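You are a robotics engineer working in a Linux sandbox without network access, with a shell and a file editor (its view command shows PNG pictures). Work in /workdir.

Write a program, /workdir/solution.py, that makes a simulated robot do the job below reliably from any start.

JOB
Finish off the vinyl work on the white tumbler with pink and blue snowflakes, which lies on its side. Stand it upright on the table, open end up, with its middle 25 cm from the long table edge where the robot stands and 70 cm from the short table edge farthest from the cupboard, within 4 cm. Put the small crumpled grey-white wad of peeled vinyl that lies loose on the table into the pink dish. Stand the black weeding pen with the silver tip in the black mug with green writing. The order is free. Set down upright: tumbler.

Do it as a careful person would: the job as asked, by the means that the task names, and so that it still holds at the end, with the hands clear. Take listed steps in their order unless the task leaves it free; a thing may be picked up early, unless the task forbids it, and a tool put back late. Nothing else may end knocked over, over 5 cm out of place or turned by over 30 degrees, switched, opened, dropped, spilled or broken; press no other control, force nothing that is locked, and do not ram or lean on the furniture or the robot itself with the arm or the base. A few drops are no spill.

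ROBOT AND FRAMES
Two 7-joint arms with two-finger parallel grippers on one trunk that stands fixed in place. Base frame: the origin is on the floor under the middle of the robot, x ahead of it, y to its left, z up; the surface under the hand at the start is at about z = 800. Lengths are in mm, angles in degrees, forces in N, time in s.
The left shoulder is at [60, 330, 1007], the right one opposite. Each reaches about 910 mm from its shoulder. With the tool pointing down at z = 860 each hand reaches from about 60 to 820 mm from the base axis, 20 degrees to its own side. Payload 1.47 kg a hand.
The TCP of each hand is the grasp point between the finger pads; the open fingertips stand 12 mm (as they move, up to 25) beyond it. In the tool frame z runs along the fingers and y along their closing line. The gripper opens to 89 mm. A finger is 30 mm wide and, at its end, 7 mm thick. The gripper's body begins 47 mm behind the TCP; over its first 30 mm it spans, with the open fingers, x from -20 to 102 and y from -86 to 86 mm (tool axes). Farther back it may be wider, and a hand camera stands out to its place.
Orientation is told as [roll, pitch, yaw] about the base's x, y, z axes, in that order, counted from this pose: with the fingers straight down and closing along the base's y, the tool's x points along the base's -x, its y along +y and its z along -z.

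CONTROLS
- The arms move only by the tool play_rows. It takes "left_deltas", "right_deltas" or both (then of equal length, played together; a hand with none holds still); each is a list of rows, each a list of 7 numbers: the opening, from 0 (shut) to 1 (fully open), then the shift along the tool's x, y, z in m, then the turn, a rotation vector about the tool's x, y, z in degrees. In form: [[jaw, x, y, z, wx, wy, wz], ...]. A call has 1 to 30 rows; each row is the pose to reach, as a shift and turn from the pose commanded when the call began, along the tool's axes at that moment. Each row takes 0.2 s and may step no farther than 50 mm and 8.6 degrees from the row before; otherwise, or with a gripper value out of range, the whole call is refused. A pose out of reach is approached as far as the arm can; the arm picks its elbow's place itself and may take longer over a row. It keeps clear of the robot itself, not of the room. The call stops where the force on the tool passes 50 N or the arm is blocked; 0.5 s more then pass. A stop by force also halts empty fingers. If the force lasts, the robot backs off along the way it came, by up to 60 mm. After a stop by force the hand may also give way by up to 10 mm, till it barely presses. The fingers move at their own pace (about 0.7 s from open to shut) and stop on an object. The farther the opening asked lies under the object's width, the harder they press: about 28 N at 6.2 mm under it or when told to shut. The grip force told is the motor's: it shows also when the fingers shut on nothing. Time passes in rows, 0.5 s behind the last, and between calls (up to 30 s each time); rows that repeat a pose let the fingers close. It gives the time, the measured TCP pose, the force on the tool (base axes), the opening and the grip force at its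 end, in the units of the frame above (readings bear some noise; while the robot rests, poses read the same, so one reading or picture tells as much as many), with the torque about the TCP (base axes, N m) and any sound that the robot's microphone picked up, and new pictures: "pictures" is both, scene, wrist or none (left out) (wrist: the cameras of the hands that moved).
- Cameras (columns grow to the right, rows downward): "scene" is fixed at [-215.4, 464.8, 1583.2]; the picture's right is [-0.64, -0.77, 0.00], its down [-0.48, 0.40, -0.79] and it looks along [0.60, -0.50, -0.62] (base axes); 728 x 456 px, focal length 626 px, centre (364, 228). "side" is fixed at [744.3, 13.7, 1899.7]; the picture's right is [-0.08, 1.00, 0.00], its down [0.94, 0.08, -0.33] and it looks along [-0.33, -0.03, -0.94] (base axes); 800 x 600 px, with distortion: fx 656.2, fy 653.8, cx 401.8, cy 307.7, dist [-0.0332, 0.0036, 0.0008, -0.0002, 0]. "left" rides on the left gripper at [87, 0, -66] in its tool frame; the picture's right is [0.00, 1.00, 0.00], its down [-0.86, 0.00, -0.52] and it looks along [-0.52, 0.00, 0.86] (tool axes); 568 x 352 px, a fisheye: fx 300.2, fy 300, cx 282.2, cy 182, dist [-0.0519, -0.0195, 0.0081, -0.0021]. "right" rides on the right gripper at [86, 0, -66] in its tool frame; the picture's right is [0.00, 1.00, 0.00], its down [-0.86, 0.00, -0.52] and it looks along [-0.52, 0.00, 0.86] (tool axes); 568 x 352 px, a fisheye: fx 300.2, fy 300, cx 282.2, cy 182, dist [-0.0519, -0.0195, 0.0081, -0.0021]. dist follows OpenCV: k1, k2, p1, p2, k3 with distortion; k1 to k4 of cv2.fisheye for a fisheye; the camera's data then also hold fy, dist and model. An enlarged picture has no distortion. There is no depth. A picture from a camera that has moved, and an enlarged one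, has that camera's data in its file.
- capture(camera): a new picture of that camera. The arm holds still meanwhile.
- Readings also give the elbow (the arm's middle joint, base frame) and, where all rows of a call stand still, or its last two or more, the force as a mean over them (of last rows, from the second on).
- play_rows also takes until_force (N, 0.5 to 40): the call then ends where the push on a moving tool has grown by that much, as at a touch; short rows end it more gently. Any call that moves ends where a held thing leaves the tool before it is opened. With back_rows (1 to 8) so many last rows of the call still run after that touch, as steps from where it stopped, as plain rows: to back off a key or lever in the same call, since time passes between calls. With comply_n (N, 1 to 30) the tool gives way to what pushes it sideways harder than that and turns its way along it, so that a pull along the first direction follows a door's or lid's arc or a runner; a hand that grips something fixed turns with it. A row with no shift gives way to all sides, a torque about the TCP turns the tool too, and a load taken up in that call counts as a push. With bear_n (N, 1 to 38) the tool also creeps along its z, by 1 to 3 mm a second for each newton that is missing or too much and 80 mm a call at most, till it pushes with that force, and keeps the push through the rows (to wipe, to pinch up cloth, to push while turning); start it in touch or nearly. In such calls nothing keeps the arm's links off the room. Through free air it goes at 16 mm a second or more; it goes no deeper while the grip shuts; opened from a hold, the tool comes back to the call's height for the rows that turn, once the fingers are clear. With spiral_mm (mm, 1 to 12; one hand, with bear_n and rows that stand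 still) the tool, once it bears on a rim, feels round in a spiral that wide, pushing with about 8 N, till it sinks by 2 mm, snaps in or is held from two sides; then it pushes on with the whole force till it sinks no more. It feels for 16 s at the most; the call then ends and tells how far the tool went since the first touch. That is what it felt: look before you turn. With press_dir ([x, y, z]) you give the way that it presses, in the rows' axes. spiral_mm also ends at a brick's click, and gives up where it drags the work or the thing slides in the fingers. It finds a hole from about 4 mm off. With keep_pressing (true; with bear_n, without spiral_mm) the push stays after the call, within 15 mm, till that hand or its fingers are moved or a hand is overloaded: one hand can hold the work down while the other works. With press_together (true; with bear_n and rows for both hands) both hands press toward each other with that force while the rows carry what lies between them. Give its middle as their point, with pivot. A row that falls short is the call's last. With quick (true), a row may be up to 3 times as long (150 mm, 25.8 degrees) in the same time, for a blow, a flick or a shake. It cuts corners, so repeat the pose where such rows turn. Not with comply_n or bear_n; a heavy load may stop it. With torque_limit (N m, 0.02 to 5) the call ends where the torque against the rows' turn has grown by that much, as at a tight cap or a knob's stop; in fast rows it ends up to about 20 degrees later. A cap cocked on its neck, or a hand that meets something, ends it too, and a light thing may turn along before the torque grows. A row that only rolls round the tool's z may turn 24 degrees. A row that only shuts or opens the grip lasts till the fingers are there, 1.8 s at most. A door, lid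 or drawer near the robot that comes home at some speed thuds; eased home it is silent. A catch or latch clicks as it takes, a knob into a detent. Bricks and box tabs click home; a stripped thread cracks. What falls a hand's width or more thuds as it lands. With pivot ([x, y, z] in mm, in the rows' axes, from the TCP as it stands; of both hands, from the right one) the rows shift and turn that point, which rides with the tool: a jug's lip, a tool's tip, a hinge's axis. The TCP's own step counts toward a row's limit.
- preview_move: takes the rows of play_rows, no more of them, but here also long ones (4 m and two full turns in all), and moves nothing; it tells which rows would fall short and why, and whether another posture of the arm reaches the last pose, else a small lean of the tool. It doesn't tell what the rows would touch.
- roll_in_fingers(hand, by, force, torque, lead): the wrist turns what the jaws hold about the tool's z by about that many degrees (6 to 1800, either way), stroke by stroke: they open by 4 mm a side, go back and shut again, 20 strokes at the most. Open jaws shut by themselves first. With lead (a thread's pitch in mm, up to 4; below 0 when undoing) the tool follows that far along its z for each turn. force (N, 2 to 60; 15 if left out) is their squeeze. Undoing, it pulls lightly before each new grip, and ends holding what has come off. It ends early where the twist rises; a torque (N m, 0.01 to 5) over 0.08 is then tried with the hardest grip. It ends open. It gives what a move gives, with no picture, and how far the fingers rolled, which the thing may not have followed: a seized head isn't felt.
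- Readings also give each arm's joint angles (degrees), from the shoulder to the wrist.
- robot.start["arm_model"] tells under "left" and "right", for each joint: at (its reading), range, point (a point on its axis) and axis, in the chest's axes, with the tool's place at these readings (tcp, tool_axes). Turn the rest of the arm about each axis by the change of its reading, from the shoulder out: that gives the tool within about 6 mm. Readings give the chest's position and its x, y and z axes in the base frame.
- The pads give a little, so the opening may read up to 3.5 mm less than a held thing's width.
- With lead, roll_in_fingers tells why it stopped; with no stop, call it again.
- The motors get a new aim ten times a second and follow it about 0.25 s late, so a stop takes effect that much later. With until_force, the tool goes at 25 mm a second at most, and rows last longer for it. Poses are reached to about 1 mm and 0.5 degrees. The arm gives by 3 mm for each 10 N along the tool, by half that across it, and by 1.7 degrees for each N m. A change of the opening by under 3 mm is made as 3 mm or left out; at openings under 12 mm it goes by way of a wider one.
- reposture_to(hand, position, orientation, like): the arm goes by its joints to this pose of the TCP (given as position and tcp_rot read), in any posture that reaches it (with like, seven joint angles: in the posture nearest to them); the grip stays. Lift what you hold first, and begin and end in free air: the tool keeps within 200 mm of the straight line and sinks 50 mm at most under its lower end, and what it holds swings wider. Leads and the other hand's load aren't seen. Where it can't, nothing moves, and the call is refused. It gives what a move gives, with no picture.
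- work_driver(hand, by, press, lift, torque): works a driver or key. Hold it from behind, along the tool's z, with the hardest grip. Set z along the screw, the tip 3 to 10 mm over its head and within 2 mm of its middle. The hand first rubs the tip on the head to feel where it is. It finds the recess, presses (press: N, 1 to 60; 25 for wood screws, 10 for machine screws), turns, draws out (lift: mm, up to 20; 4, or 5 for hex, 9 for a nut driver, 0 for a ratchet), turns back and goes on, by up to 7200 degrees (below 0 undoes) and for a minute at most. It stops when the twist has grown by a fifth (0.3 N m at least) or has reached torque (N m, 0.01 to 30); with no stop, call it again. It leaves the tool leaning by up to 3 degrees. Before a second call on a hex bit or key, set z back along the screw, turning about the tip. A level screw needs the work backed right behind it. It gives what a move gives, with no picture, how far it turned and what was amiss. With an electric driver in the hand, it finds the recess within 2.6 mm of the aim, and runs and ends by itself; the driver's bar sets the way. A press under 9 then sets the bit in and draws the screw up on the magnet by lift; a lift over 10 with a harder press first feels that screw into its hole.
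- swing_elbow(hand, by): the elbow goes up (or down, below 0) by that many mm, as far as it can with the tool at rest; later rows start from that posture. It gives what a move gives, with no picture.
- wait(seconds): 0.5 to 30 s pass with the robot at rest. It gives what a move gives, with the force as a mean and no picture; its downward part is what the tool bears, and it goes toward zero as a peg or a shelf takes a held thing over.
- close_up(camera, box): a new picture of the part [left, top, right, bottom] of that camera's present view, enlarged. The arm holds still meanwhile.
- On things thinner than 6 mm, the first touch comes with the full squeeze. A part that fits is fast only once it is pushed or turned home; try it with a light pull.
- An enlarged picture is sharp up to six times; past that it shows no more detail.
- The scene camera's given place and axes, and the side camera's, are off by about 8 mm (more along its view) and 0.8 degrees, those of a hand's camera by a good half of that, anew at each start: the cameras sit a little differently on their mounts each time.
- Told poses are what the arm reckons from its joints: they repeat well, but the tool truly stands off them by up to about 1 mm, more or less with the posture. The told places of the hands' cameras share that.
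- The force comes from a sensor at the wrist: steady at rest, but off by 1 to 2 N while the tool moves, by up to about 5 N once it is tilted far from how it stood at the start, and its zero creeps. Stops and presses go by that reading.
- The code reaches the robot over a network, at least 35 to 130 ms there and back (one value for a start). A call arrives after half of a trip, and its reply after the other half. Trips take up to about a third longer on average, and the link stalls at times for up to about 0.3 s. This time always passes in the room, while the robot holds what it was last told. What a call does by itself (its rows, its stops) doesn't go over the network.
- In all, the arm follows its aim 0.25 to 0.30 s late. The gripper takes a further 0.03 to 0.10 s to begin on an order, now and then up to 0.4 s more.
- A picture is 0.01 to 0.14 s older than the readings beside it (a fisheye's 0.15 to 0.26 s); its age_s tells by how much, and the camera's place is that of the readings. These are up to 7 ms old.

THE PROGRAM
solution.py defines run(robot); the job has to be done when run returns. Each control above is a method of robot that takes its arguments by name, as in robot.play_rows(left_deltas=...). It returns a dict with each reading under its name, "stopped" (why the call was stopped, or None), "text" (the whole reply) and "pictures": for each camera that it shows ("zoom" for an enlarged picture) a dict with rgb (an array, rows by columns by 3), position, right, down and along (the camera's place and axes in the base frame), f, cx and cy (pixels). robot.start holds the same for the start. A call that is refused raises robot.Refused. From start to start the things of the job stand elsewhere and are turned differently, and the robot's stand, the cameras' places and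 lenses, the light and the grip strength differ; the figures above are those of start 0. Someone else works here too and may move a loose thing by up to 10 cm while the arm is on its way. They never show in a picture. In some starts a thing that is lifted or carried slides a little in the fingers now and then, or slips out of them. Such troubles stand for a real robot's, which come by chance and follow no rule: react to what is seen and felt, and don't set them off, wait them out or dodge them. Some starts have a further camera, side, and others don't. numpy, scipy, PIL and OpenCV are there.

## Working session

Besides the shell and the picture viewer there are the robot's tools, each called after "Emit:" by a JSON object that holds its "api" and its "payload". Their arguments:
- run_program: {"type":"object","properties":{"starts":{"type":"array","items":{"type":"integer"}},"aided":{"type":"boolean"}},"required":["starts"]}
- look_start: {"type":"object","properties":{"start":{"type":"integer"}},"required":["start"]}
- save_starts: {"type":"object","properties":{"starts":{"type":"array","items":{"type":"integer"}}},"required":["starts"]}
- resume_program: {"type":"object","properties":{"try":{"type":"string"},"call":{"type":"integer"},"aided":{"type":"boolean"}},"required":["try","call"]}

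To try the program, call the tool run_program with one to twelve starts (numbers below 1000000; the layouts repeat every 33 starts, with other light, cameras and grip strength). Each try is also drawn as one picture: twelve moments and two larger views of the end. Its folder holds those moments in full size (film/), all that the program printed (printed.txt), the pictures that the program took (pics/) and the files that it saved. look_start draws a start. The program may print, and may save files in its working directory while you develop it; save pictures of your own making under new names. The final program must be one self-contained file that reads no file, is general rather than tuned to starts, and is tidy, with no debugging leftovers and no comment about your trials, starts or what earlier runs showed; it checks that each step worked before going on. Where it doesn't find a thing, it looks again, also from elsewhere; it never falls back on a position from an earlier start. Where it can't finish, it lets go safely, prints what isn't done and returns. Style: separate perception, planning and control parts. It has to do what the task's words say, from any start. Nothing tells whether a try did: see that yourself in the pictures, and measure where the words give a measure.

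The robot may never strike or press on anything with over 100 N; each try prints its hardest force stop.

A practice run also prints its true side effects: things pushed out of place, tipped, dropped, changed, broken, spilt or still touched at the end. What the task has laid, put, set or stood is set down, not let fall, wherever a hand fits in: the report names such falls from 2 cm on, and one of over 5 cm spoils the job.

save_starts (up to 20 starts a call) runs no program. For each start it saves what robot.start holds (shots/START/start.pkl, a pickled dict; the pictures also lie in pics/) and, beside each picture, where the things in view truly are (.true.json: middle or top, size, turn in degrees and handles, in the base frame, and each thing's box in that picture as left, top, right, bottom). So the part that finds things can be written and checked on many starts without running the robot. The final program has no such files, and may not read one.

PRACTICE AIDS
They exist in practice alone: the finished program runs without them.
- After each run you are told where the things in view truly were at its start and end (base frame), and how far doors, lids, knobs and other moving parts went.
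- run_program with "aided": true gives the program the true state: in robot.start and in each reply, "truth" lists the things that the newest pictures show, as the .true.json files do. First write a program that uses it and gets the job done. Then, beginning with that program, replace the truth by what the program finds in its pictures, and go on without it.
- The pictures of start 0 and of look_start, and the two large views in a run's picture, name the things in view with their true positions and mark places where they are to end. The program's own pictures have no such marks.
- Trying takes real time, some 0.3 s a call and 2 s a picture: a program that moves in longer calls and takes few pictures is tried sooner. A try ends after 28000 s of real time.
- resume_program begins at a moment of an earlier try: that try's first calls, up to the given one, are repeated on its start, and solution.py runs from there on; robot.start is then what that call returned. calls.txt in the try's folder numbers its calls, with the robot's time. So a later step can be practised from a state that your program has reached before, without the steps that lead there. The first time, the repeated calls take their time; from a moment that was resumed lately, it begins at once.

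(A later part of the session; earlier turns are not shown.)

```bash
cd /workdir && cat src/50_observe.py src/51_job.py; cat exp/spy.py
```

```text
# ---------------------------------------------------------------------------
# The job: looking
# ---------------------------------------------------------------------------

FINDERS = {"tumbler": find_lying_tumbler, "dish": find_dish, "mug": find_mug,
           "pen": find_pen, "wad": find_wad}

# To look at a thing: the camera's distance, how far around it to enlarge, the tool's tilts.
FROM_ABOVE, ASLANT = (31, 15, 0, 45), (0, 62, -5)
CLOSE_LOOKS = {"tumbler": (330.0, 145.0, FROM_ABOVE), "dish": (300.0, 80.0, FROM_ABOVE),
               "mug": (320.0, 105.0, ASLANT), "pen": (280.0, 90.0, FROM_ABOVE),
               "wad": (280.0, 47.0, FROM_ABOVE)}

# Places of the left camera (x, y, height over the table, yaw, tilt); the right one mirrors them.
SWEEPS = (((420, 240, 400, -90, 0), (490, 200, 410, 0, 0), (500, 220, 450, 0, 31),
           (700, 190, 420, 0, 31), (640, 520, 400, 15, 31), (330, 760, 400, 45, 31)),
          ((400, 180, 380, -30, 31), (600, 200, 380, -20, 10), (620, 380, 400, 0, 31),
           (450, 450, 380, 20, 10), (400, 800, 430, 50, 40)))


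class Observer:
    """Moves the cameras and keeps the scene up to date."""

    def __init__(self, hands, pilot, planner, scene):
        self.hands, self.pilot, self.planner, self.scene = hands, pilot, planner, scene
        self.cameras = {side: Camera(side) for side in SIDES}
        self.sweeps = itertools.cycle(SWEEPS)
        self.table = Grid(REACH_LOW, REACH_HIGH, 2.0)

    def view(self, side, picture=None):
        picture = picture or self.hands.picture(side)
        return View(picture, self.cameras[side], self.hands.pose(side), self.hands.width(side))

    def view_from(self, side, pose):
        if not self.pilot.send(side, pose):
            return None
        if self.hands.width(side) < FULL_OPENING - 5.0:
            self.hands.grip(side, FULL_OPENING)
        return self.view(side)

    def zoom(self, wide, point, reach):
        half = min(reach / wide.pixel_size(point), wide.height / 2)
        middle = np.clip(wide.pixels(point), half, np.subtract([wide.width, wide.height], half))
        box = [int(value) for value in (*(middle - half), *(middle + half))]
        return self.view(wide.camera.side, self.hands.enlarged(wide.camera.side, box))

    def views_of(self, target, distance, reach, looks):
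        """Wide and enlarged views of a target, each pair from another place."""
        options = [(cost + 0.03 * self.hands.pose(side).distance_to(pose), side, pose)
                   for cost, side, pose in self.planner.viewpoints(target, distance, looks)]
        tried = []
        for _, side, pose in sorted(options, key=lambda option: option[0]):
            if len(tried) < 4 and all(hand != side or pose.angle_to(other) > 18.0
                                      for hand, other in tried):
                tried.append((side, pose))
                wide = self.view_from(side, pose)
                if wide:
                    yield wide, self.zoom(wide, target, reach)

    def look_down(self, target, distance, reach, tilts=FROM_ABOVE, turn=0):
        def looks(outward):
            return [(0.1 * abs(swing - turn) + 3.0 * rank, outward + swing, tilt)
                    for swing in (0, -40, 40, -80, 80) for rank, tilt in enumerate(tilts)]
        for views in self.views_of(target, distance, reach, looks):
            return views
        raise Setback("no camera can be brought over the place")

    def sweep(self):
        """Views of the whole table, from other places than the last time."""
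        views, stops = [self.view(side) for side in SIDES], next(self.sweeps)
        for side, sign in zip(SIDES, (1.0, -1.0)):
            for x, y, height, yaw, tilt in stops:
                axes = tool_axes(sign * yaw, tilt)
                place = np.array([x, sign * y, self.scene.table_z + height])
                views.append(self.view_from(side, Pose(place - axes @ CAMERA_PLACE, axes)))
        return [view for view in views if view]

    def survey(self):
        """Learns the cameras' mounts, the table and roughly where things are."""
        scene, views = self.scene, []
        for _ in SWEEPS:
            views += self.sweep()
            for _ in range(2):
                scene.table_z = calibrate(views, self.cameras, scene.table_z)
            scene.long_edge, scene.short_edge = find_edges(views, scene.table_z)
            for name, finder in FINDERS.items():
                setattr(scene, name, finder(views, self.table, scene))
            if scene.short_edge and len(scene.things()) == len(FINDERS):
                break
        scene.clutter = Clutter(views, scene)

    def examine(self, name, guess):
        """Looks for a thing at and around a guess; gives the close view that fixed its place."""
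        distance, reach, tilts = CLOSE_LOOKS[name]
        turns = [0, 80, -80]
        for _ in range(5):
            target = guess.centre + (MUG_HEIGHT / 2 * UP if name == "mug" else 0.0)
            try:
                wide, close = self.look_down(target, distance, reach, tilts, turns[0])
            except Setback:
                break
            found = FINDERS[name]([close], Grid.around(target, 1.3 * reach, reach / 90.0), self.scene)
            if found and level_distance(found.centre, target) < 0.3 * reach:
                setattr(self.scene, name, found)
                return close
            around = Grid.around(target, 260.0, 1.5)
            found = found or FINDERS[name]([wide], around, self.scene)
            if name == "tumbler" and not found and self.sees_tumbler_standing(wide, around):
                return close
            if not found or level_distance(found.centre, target) < 0.3 * reach:
                turns.pop(0)
            guess = found or guess
            setattr(self.scene, name, guess)
            if not turns:
                break
        return None

    def locate(self, name):
        """Fixes a thing's place: where it was last seen or else anywhere on the table."""
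        scene, guess = self.scene, getattr(self.scene, name)
        close = guess and self.examine(name, guess)
        for _ in SWEEPS:
            overview = [] if close else self.sweep()
            while not close and len(scene.look_alikes) < 3:
                guess = FINDERS[name](overview, self.table, scene)
                if guess is None:
                    break
                close = self.examine(name, guess)
                scene.look_alikes.append(guess)
            scene.look_alikes = []
        if not close:
            raise Setback(f"the {name} was not found")
        return close

    def sees_tumbler_standing(self, view, grid):
        """Follows up a hint in a view by a look from straight above."""
        hint = find_standing_tumbler([view], grid, self.scene)
        if hint is None:
            return False
        self.scene.tumbler = hint
        top, _ = self.look_down(hint.at(hint.length), 250.0, 70.0)
        found = find_standing_tumbler([top], Grid.around(hint.foot, 100.0, 2.0), self.scene)
        self.scene.tumbler = found or hint
        return found is not None

    def tell_ends_apart(self):
        """Makes the lying tumbler's closed end its foot."""
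        for tumbler in (self.scene.tumbler, self.scene.tumbler.reversed()):
            def looks(_, inward=bearing(tumbler.axis)):
                return [(abs(tilt - best) + 0.5 * abs(swing), inward + flip + swing, tilt)
                        for flip, best, tilts in ((0, 75, (85, 75, 68)), (180, -12, (-15, -8)))
                        for tilt in tilts for swing in (0, -20, 20, -35, 35)]
            for _, close in itertools.islice(self.views_of(tumbler.foot, 300.0, 60.0, looks), 2):
                is_open = foot_is_open(close, tumbler)
                if is_open is not None:
                    tumbler = tumbler.reversed() if is_open else tumbler
                    self.scene.tumbler = Rod(tumbler.at(TUMBLER_WRAP - TUMBLER_LENGTH), tumbler.axis,
                                             TUMBLER_LENGTH, TUMBLER_RADIUS)
                    return
        raise Setback("the tumbler's open end can't be told from its bottom")

    def look_into_dish(self):
        """Gives the grey wads that lie in the dish."""
        pink, grey = dish_contents(self.locate("dish"), self.scene.dish)
        self.scene.dish.scraps = pink + grey
        return grey

    def prepare(self, name):
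        """Finds a thing and the place where it is to go; gives the close view of the thing."""
        if name == "wad":
            self.look_into_dish()
        elif name == "pen":
            self.locate("mug")
        elif self.scene.short_edge is None:
            raise Setback("the table's edges were not found")
        close = self.locate(name)
        if name == "tumbler" and not self.scene.tumbler.stands:
            self.tell_ends_apart()
        return close

    def confirm(self, name, before, view):
        """Makes sure that a thing is still under the hand; gives a small correction of its place."""
        thing = getattr(self.scene, name)
        if name == "tumbler":
            if shows_print(view, thing) if thing.stands else tumbler_is_unmoved(before, view, thing):
                return np.zeros(3)
        else:
            grid = (Grid.around(thing.centre, 32.0, 0.5) if name == "wad"
                    else Grid.around(thing.centre, 120.0, 1.0))
            found = FINDERS[name]([view], grid, self.scene)
            if found and level_distance(found.centre, thing.centre) < 12.0:
                shift = (found.centre - thing.centre) * [1, 1, 0]
                if name == "wad":
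                    return shift
                if abs(found.axis @ thing.axis) > 0.99:
                    return shift - (shift @ thing.axis) * thing.axis
        raise Setback(f"the {name} is no longer where it was")

    def dish_has_moved(self, view):
        dish = self.scene.dish
        found = find_dish([view], Grid.around(dish.centre, 180.0, 1.5), self.scene)
        if found is None:
            raise Setback("the dish is no longer where it was")
        if level_distance(found.centre, dish.centre) < 6.0:
            return False
        self.scene.dish = dish.moved_to(found.centre)
        return True

    def mug_is_unmoved(self, view):
        centre, sharpness = fit_rim([view], self.scene.mug.centre)
        return sharpness > 0.33 and level_distance(centre, self.scene.mug.centre) < 7.0

    def is_in_place(self, name):
        """Looks whether a thing is where the job wants it."""
        scene = self.scene
        if name == "wad":
            return bool(self.look_into_dish())
        if name == "pen":
            for _ in range(2):
                _, top = self.look_down(scene.mug.centre + MUG_HEIGHT * UP, 270.0, 70.0)
                if self.mug_is_unmoved(top):
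                    return pen_is_in_mug(top, scene.mug)
                self.locate("mug")
            return False
        goal = scene.tumbler_goal()
        top, _ = self.look_down(goal + TUMBLER_LENGTH * UP, 250.0, 70.0)
        found = find_standing_tumbler([top], Grid.around(goal, 100.0, 2.0), scene)
        scene.tumbler = found or scene.tumbler
        return found is not None and level_distance(found.foot, goal) < GOAL_TOLERANCE - 10.0


# ---------------------------------------------------------------------------
# The job: doing
# ---------------------------------------------------------------------------

STEPS = {"wad": "put the wad of vinyl into the pink dish",
         "pen": "stand the weeding pen in the black mug",
         "tumbler": "stand the tumbler upright at its place"}
HELD_WIDTHS = {"wad": (5.0, 27.0), "pen": (9.5, 18.0), "tumbler": (68.0, 79.0)}


class Transfer:
    """One try to take a thing and set it down at its place."""

    def __init__(self, job, name):
        self.hands, self.pilot, self.planner = job.hands, job.pilot, job.planner
        self.observer, self.scene, self.name = job.observer, job.scene, name
        self.side = self.grasp = self.gripped_view = None
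        self.trail = []

    @property
    def pose(self):
        return self.hands.pose(self.side)

    @property
    def thing(self):
        return self.grasp.held.in_base(self.pose)

    def view(self):
        return self.observer.view(self.side)

    def state(self):
        return dict(name=self.name, side=self.side, grasp=self.grasp, start=self.pose,
                    joints=self.hands.joints(self.side))

    def pinches(self):
        """Whether anything at all is between the shut fingers."""
        if self.hands.opening[self.side] > 0.0:
            return False
        if self.hands.squeeze(self.side) < 15.0:
            self.hands.grip(self.side, 0.0)
        return self.hands.width(self.side) > 2.0

    def holds(self):
        low, high = HELD_WIDTHS[self.name]
        return self.pinches() and low < self.hands.width(self.side) < high

    def passed(self, path):
        """The part of a path up to where the hand is."""
        pose = self.pose
        return path[:1 + np.argmin([pose.distance_to(each) + pose.angle_to(each) for each in path])]

    def run(self):
        before = self.observer.prepare(self.name)
        self.side, self.grasp = self.planner.pick(self.name)
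        if self.grasp is None:
            raise Setback(f"no hand can take the {self.name} where it is")
        self.planner.failed.append((self.side, self.grasp.pose))
        self.hands.opening[self.side] = self.grasp.opening
        if not self.pilot.send(self.side, self.grasp.hover):
            raise Setback(f"the hand did not get to the {self.name}")
        try:
            self.take(before)
            self.planner.failed.pop()
            self.carry(densely(self.pose, [self.pose.shifted(30.0 * UP)], 10.0))
            {"wad": self.put_wad, "pen": self.put_pen, "tumbler": self.put_tumbler}[self.name]()
        except Exception:
            self.let_go()
            raise

    def take(self, before):
        hands, side, grasp = self.hands, self.side, self.grasp
        hands.grip(side, grasp.opening)
        over = self.view()
        grasp.pose = grasp.pose.shifted(self.observer.confirm(self.name, before, over))
        hands.move(side, grasp.hover)
        if self.name == "tumbler":
            if (hands.move(side, grasp.pose, 8.0, until_force=6.0)
                    or not tumbler_is_unmoved(over, self.view(), self.scene.tumbler)):
                raise Setback("the tumbler did not come between the fingers")
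        else:
            height = hands.lower_to_touch(side, grasp.pose, 2.0, margin=5.0, beyond=9.0, step=0.6)
            if height is None or height > 4.5:
                raise Setback(f"the fingers did not get down beside the {self.name}")
            hands.move(side, self.pose.shifted(1.6 * UP))
        try:
            self.close_fingers()
        except Setback:
            hands.opening[side] = grasp.opening
            raise
        self.trail = [self.pose]
        if self.name == "tumbler":
            grasp.held = self.scene.tumbler.in_tool(self.pose).centred()
            self.gripped_view = self.view()

    def close_fingers(self):
        """A wad that pushes the fingers up would squirt out: it is taken crosswise instead."""
        hands, side, scene = self.hands, self.side, self.scene
        unloaded = hands.upward_force(side)
        stopped = hands.feel_for(side, self.grasp.width)
        if self.name == "wad":
            rolls = stopped or hands.upward_force(side) > unloaded + 1.5
            if rolls and scene.wad_rolls_at is None:
                scene.wad_rolls_at = bearing(self.pose.axes[:, 0])
                raise Setback("the wad began to roll between the fingers")
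            scene.wad_rolls_at = None
        if stopped or hands.clamp(side) or not self.holds():
            raise Setback(f"the fingers did not close on the {self.name}")

    def carry(self, path):
        """Follows a path with the thing; tells whether the hand got to its end."""
        stopped = self.hands.play(self.side, path)
        self.trail += self.passed(path)
        self.check_hold()
        if stopped and "held thing" not in stopped:
            raise Setback(f"the way with the {self.name} was blocked")
        return not stopped

    def check_hold(self):
        if not self.holds():
            raise Setback(f"the {self.name} slipped out of the fingers")

    def carry_to_place(self):
        """Carries the thing to over its place; gives the set-down from there."""
        for _ in range(5):
            _, put, path = self.planner.put(**self.state())
            if put is None:
                break
            self.planner.failed.append((self.side, put.pose))
            if self.hands.can_play(self.side, path + densely(put.hover, [put.pose] + put.retreat)):
                arrived = self.carry(path)
                self.planner.failed.pop()
                if arrived:
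                    return put
        raise Setback(f"there is no way to the place of the {self.name}")

    def set_down(self, put, force, beyond, highest):
        """Lowers the thing till it is borne, lets it go and takes the hand away."""
        height = self.hands.lower_to_touch(self.side, put.pose, force, 14.0, beyond, step=1.0)
        self.check_hold()
        if height is None and not beyond and self.hands.is_at(self.side, put.pose):
            height = 0.0
        if height is None or height > highest:
            raise Setback(f"the {self.name} did not come down at its place")
        if put.nestle is not None:
            self.hands.move(self.side, self.pose.shifted(put.nestle), 1.5, until_force=5.0)
        if self.grasp.interim:
            setattr(self.scene, self.name, self.thing)
        else:
            self.scene.put_in_place(self.name, self.thing)
        self.hands.ease_open(self.side, put.opening)
        offset = self.pose.p - put.pose.p
        away = [pose.shifted(offset) for pose in put.retreat]
        self.hands.play(self.side, densely(self.pose, away, 15.0))

    def put_wad(self):
        put = self.carry_to_place()
        if self.observer.dish_has_moved(self.view()):
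            put = self.carry_to_place()
        self.set_down(put, force=3.0, beyond=0.0, highest=16.0)

    def put_pen(self):
        if not self.grasp.interim:
            error = pen_end_error(self.view(), self.thing)
            if error is not None and abs(error) > 12.0:
                raise Setback("the pen has shifted in the fingers")
        self.set_down(self.carry_to_place(), force=3.0, beyond=7.0, highest=45.0)

    def put_tumbler(self):
        put, gripped = self.carry_to_place(), self.grasp.held
        held = tumbler_in_hand(self.gripped_view, self.view(), gripped)
        if np.linalg.norm(held.foot - gripped.foot) > 10.0:
            self.grasp.held = held
            put = self.carry_to_place()
        self.set_down(put, force=4.0, beyond=13.0, highest=45.0)

    def lay_back(self):
        """Feels its way back with the thing to where it lay."""
        rest = self.trail[0]
        for rise in (0.0, 40.0):
            way = [pose.shifted(rise * UP) for pose in self.passed(self.trail)[::-1]
                   if pose.distance_to(rest) > 45.0]
            stopped = self.hands.play(self.side, way, until_force=12.0)
            if not self.pinches():
                return
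            if not stopped:
                break
        self.hands.lower_to_touch(self.side, rest, 3.0, margin=14.0, beyond=5.0, step=1.0)
        self.hands.ease_open(self.side, self.grasp.opening)

    def let_go(self):
        """Frees the fingers without dropping anything, and takes the hand away."""
        hands, side, grasp = self.hands, self.side, self.grasp
        if self.trail:
            if self.pinches():
                self.lay_back()
            lying = self.thing.lying_on(self.scene.table_z)
            setattr(self.scene, self.name, Wad(lying.centre) if self.name == "wad" else lying)
        if hands.opening[side] > 0.0 and self.pose.distance_to(grasp.pose) <= grasp.standoff + 15.0:
            hands.grip(side, hands.opening[side])
            hands.move(side, grasp.hover, 15.0)
        else:
            hands.move(side, self.pose.shifted(130.0 * UP), 15.0)


class Job:
    ROUNDS, TRIES = 3, 4

    def __init__(self, robot):
        self.scene = Scene()
        self.hands = Hands(robot)
        self.planner = Planner(robot.start, self.scene)
        self.pilot = Pilot(self.hands, self.planner)
        self.observer = Observer(self.hands, self.pilot, self.planner, self.scene)
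        self.troubles = (Setback, robot.Refused)
        self.handled, self.done, self.doubted = set(), set(), set()

    def check(self, name):
        self.doubted.discard(name)
        self.done.discard(name)
        try:
            if self.observer.is_in_place(name):
                self.scene.put_in_place(name, getattr(self.scene, name))
                self.done.add(name)
        except self.troubles as trouble:
            print(f"Could not check the {name}: {trouble}")

    def attempt(self, name):
        transfer = Transfer(self, name)
        try:
            transfer.run()
        except self.troubles as trouble:
            print(f"Setback: {trouble}")
            if transfer.trail:
                self.doubted |= self.done
        if transfer.trail:
            self.handled.add(name)
        if name in self.handled:
            self.check(name)

    def work(self):
        self.observer.survey()
        for _ in range(self.ROUNDS):
            for name, _ in itertools.product(STEPS, range(self.TRIES)):
                if name not in self.done:
                    self.attempt(name)
            for name in sorted(self.doubted):
                self.check(name)

    def finish(self):
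        for side in SIDES:
            self.pilot.rest(side)
        for name in STEPS:
            print(f"{'Done' if name in self.done else 'NOT done'}: {STEPS[name]}")


def run(robot):
    job = Job(robot)
    try:
        job.work()
    finally:
        job.finish()


# ---- dev logging ----
import pickle, time, sys, traceback
np.set_printoptions(precision=1,suppress=True,linewidth=200)
LOGF=open('trace.txt','w'); LOG=[]; TR=[None]; T0=time.time()
def say(*a): print(*a,file=LOGF,flush=True)
NAMES={'wad':'vinyl wad','pen':'weeding pen','tumbler':'snowflake tumbler','dish':'scrap dish','mug':'steel mug'}
class Spy:
    def __init__(s,r): s.r=r; s.start=r.start; s.Refused=r.Refused; s.n=0; s.truth=[]
    def __getattr__(s,n):
        def f(**k):
            s.n+=1
            try: o=getattr(s.r,n)(**k)
            except s.Refused as e: say('  #',s.n,n,'REFUSED',str(e)[:200]); raise
            s.truth=o.get('truth',s.truth)
            if n in('play_rows','reposture_to'):
                h=k.get('hand') or ('left' if 'left_deltas' in k else 'right')
                say('  #',s.n,o['t'],n[:4],h[0],len(k.get(h+'_deltas',[])),o[h+'_position'],'F',o[h+'_ft_force'],'w',o[h+'_grip_width'],o[h+'_finger_force'],(o['stopped'] or '')[:90],*[l for l in o['text'].split('\n') if not l.startswith(('left','right','chest','t:','truth','stop'))])
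                t=TR[0]
                if t and t.trail and t.side==h and 'truth' in o and t.hands.opening[h]==0:
                    P=read_pose(o,h); T=[x for x in o['truth'] if x['name']==NAMES[t.name]]
                    if T: x=min(T,key=lambda x:np.linalg.norm(P.p-x['centre'])); say('     IN',t.name,P.to_tool(x['centre']),'tilt',x['tilt'],'z',x['foot_top_z'][0])
            if n=='preview_move' and 'every row' not in o['text']: say('  #',s.n,'preview',o['text'][:260])
            return o
        return f
def brief(x):
    if isinstance(x,Rod): return f'Rod{x.centre} b{bearing(x.axis):.0f} z{x.axis[2]:.2f}'
    if isinstance(x,Mug): return f'Mug{x.centre} h{x.handle}'
    if isinstance(x,(Wad,Dish)): return f'{x.centre}'
    if isinstance(x,Pose): return f'P{x.p} x{bearing(x.axes[:,0]):.0f} z{bearing(x.axes[:,2]):.0f} t{np.degrees(np.arccos(-x.axes[2,2])):.0f}'
    if isinstance(x,(Grasp,Put)): return f'{type(x).__name__} {brief(x.pose)} o{x.opening}'
    if isinstance(x,(float,np.floating)): return f'{x:.3g}'
    if isinstance(x,np.ndarray): return str(x) if x.size<13 else '..'
    if isinstance(x,(tuple,list)): return '('+' '.join(map(brief,x))+')' if len(x)<7 and not any(isinstance(e,list) and len(e)>4 for e in x) else '('+' '.join(brief(e) for e in x if not isinstance(e,list))[:150]+')' if isinstance(x,tuple) else f'[{len(x)}]'
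    if isinstance(x,(View,Grid,Scene)): return ''
    return str(x)[:40]
def logged(fn,name,args=False):
    def g(*a,**k):
        t=time.time(); G=globals().get(name,fn); r=fn(*a,**k); info=getattr(G,'info','')
        say(name,*([brief(x) for x in a if isinstance(x,(str,Pose))] if args else []),'->',brief(r),brief(info),f'{time.time()-t:.1f}s' if time.time()-t>1 else ''); return r
    return g
for n in('calibrate','find_edges','find_dish','find_mug','find_pen','find_wad','find_lying_tumbler','find_standing_tumbler','foot_is_open','dish_contents','tumbler_is_unmoved','tumbler_in_hand','slide_by_print','slide_by_mouth','pen_end_error','pen_is_in_mug','shows_print'):
    globals()[n]=logged(globals()[n],n)
for k in FINDERS: FINDERS[k]=globals()[FINDERS[k].__name__]
for c,ns in((Planner,('pick',)),(Observer,('confirm','mug_is_unmoved','is_in_place')),(Hands,('lower_to_touch',)),(Transfer,('carry_to_place',))):
    for n in ns: setattr(c,n,logged(getattr(c,n),n,True))
_travel=Pilot.travel
def travel(s,side,goal):
    r=_travel(s,side,goal)
    if not r: say('TRAVEL FAILED',side,brief(goal))
    return r
Pilot.travel=travel
_route=Planner.route
def route(s,**k):
    r=_route(s,**k)
    if not r: say('NO ROUTE',k['side'],brief(k['start']),brief(k['goal']))
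    return r
Planner.route=route
_view=Observer.view
def view(s,side,picture=None):
    f=sys._getframe(1); names=[]
    while f and f.f_code.co_name not in('attempt','work'): names.append(f.f_code.co_name); nm=f.f_locals.get('name'); names+=[nm] if isinstance(nm,str) and nm not in names else []; f=f.f_back
    tag='/'.join(n for n in names[::-1] if n not in('view','view_from','views_of','look_down','<listcomp>','g','run','trun','locate'))
    picture=picture or s.hands.picture(side)
    LOG.append(dict(tag=tag,cam=side,pic=picture,st={k:v for k,v in s.hands.readings.items() if k not in('pictures','text')}))
    T=[t for t in s.hands.robot.truth if t['name'] in NAMES.values()]
    say('VIEW',len(LOG)-1,side,tag,*([f"{t['name'][-4:]}{[int(v) for v in t['centre']]}{int(t['yaw'])}/{t['tilt']}".replace(' ','') for t in T] if 'sweep' not in tag and 'zoom' not in tag else []))
    return _view(s,side,picture)
Observer.view=view
_trun=Transfer.run
def trun(s):
    TR[0]=s; say('=====',s.name)
    try: _trun(s)
    except Exception as e: say('SETBACK',repr(e)); raise
Transfer.run=trun
def run(robot):
    job=Job(Spy(robot))
    try: job.work()
    finally:
        pickle.dump(LOG,open('log.pkl','wb'))
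        pickle.dump(({s:(c.mount,c.tint) for s,c in job.observer.cameras.items()},job.scene.table_z,(job.scene.long_edge,job.scene.short_edge)),open('cal.pkl','wb'))
        job.finish(); say('real',time.time()-T0)
```

```bash
cd /workdir && ls runs | tail -20; d=$(ls -d runs/020_*35); grep -n "lower_to_touch\|SETBACK\|=====" $d/trace.txt | cut -c1-200
```

```text
015_start12
015_start13
015_start14
015_start15
016_start16
016_start17
016_start18
016_start19
016_start20
016_start21
016_start22
017_start22
018_start18
019_start18
020_start18
020_start34
020_start35
020_start36
020_start37
020_start38
49:===== wad
71:lower_to_touch left P[580.   57.5 825.8] x-30 z0 t0 -> -1.42  4.5s
90:lower_to_touch left P[533.6 -71.5 831.3] x-60 z0 t0 -> None  6.8s
102:===== pen
127:lower_to_touch right P[341.   10.  826.9] x-0 z180 t6 -> -0.231  4.3s
146:lower_to_touch right P[ 310.  -155.   922.7] x-45 z-45 t74 -> -1.22  11.3s
162:===== tumbler
199:lower_to_touch left P[692.7 159.2 840.2] x-22 z157 t5 -> 38.2  3.7s
205:SETBACK Setback('the tumbler slipped out of the fingers')
211:===== tumbler
252:lower_to_touch left P[477.2 297.4 909.1] x60 z60 t85 -> -0.872  11.4s
```

```bash
cd /workdir && d=$(ls -d runs/020_*35); sed -n 180,215p $d/trace.txt | cut -c1-260; cat $d/printed.txt | tail
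```

```text
tumbler_is_unmoved -> True  
confirm tumbler -> [0. 0. 0.]  
  # 175 231.3 play l 1 [699.7, 156.9, 926.1] F [0.1, 0.0, 0.1] w 88.8 0.0 
  # 176 235.2 play l 11 [692.7, 159.3, 840.2] F [0.0, 0.0, 0.1] w 88.8 0.0 
VIEW 35 left take bler[688,163,837]-112/90 wad[533,-72,810]-157/0 dish[529,-63,815]117/0 pen[321,-167,875]-107/169 mug[310,-161,844]38/0 wad[522,-50,811]117/0
tumbler_is_unmoved -> True  
  # 178 236.3 play l 1 [692.8, 159.3, 840.2] F [0.0, -0.1, 0.1] w 80.8 0.0 
  # 179 237.1 play l 1 [692.8, 159.3, 840.2] F [0.0, 0.0, 0.0] w 78.0 0.1 
  # 180 238.3 play l 1 [692.7, 159.2, 840.2] F [0.0, -0.1, 0.1] w 74.0 0.0 
  # 181 239.6 play l 1 [692.7, 159.2, 840.2] F [0.0, -0.1, 0.2] w 73.6 5.1 
  # 182 240.8 play l 3 [692.7, 159.2, 840.2] F [0.0, -0.2, 0.0] w 77.5 0.0 
  # 183 242.2 play l 3 [692.7, 159.2, 840.2] F [-0.1, -0.3, 0.1] w 73.6 19.5 
VIEW 36 left take bler[687,162,837]-112/90 wad[533,-72,810]-157/0 dish[529,-63,815]117/0 pen[321,-167,875]-107/169 mug[310,-161,844]38/0 wad[522,-50,811]117/0
  # 185 243.6 play l 3 [693.5, 158.8, 872.1] F [-0.4, -0.6, 1.8] w 66.5 5.6 
     IN tumbler [ 7.8  0.1 34.6] tilt 90 z 799.0
  # 186 244.7 play l 3 [693.5, 157.5, 877.4] F [-1.7, -1.0, 8.8] w 61.2 18.6 
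     IN tumbler [ 6.7  0.1 40. ] tilt 90 z 797.0
  # 187 245.8 play l 3 [693.6, 157.3, 878.4] F [0.0, -1.1, 1.7] w 60.4 17.5 stopped in row 2 (left hand): the force on the tool changed by as much as was asked; the c
     IN tumbler [ 6.7 -0.1 41. ] tilt 90 z 796.0
lower_to_touch left P[692.7 159.2 840.2] x-22 z157 t5 -> 38.2  3.7s
  # 188 247.0 play l 3 [693.4, 158.5, 877.4] F [-0.3, -0.2, 0.0] w 64.0 0.1 
  # 189 248.7 play l 3 [693.5, 158.5, 877.5] F [-0.4, -0.1, 0.0] w 67.2 0.2 
  # 190 250.1 play l 3 [693.5, 158.5, 877.4] F [-0.4, -0.2, 0.1] w 88.8 0.1 
  # 191 251.2 play l 3 [693.5, 158.5, 877.5] F [-0.4, -0.1, 0.1] w 88.8 0.0 
  # 192 252.8 play l 4 [699.0, 156.3, 925.4] F [-0.3, 0.0, -0.2] w 88.8 0.0 
SETBACK Setback('the tumbler slipped out of the fingers')
  # 194 256.3 play l 10 [438.6, 302.7, 1151.8] F [-0.2, -0.1, -0.1] w 88.8 0.0 
VIEW 37 left check/tumbler/is_in_place bler[697,157,837]-112/90 wad[533,-72,810]-157/0 dish[529,-63,815]117/0 pen[321,-167,875]-107/169 mug[310,-161,844]38/0
VIEW 38 left check/tumbler/is_in_place/zoom
find_standing_tumbler -> None 0.392 
is_in_place tumbler -> False  5.0s
===== tumbler
  # 198 258.6 play l 7 [647.7, 171.3, 1066.6] F [0.0, -0.1, 0.7] w 88.8 0.1 
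VIEW 39 left prepare/tumbler/examine bler[697,157,837]-112/90 wad[533,-72,810]-157/0 dish[529,-63,815]117/0 pen[321,-167,875]-107/169 mug[310,-161,844]38/0 wad[522,-50,811]117/0
VIEW 40 left prepare/tumbler/examine/zoom
find_lying_tumbler -> Rod[691.3 158.6 836.1] b158 z0.00 (0.819 0.832 [685.7 160.9 858.3] 160 ..) 
Setback: the tumbler slipped out of the fingers
Done: put the wad of vinyl into the pink dish
Done: stand the weeding pen in the black mug
Done: stand the tumbler upright at its place
```

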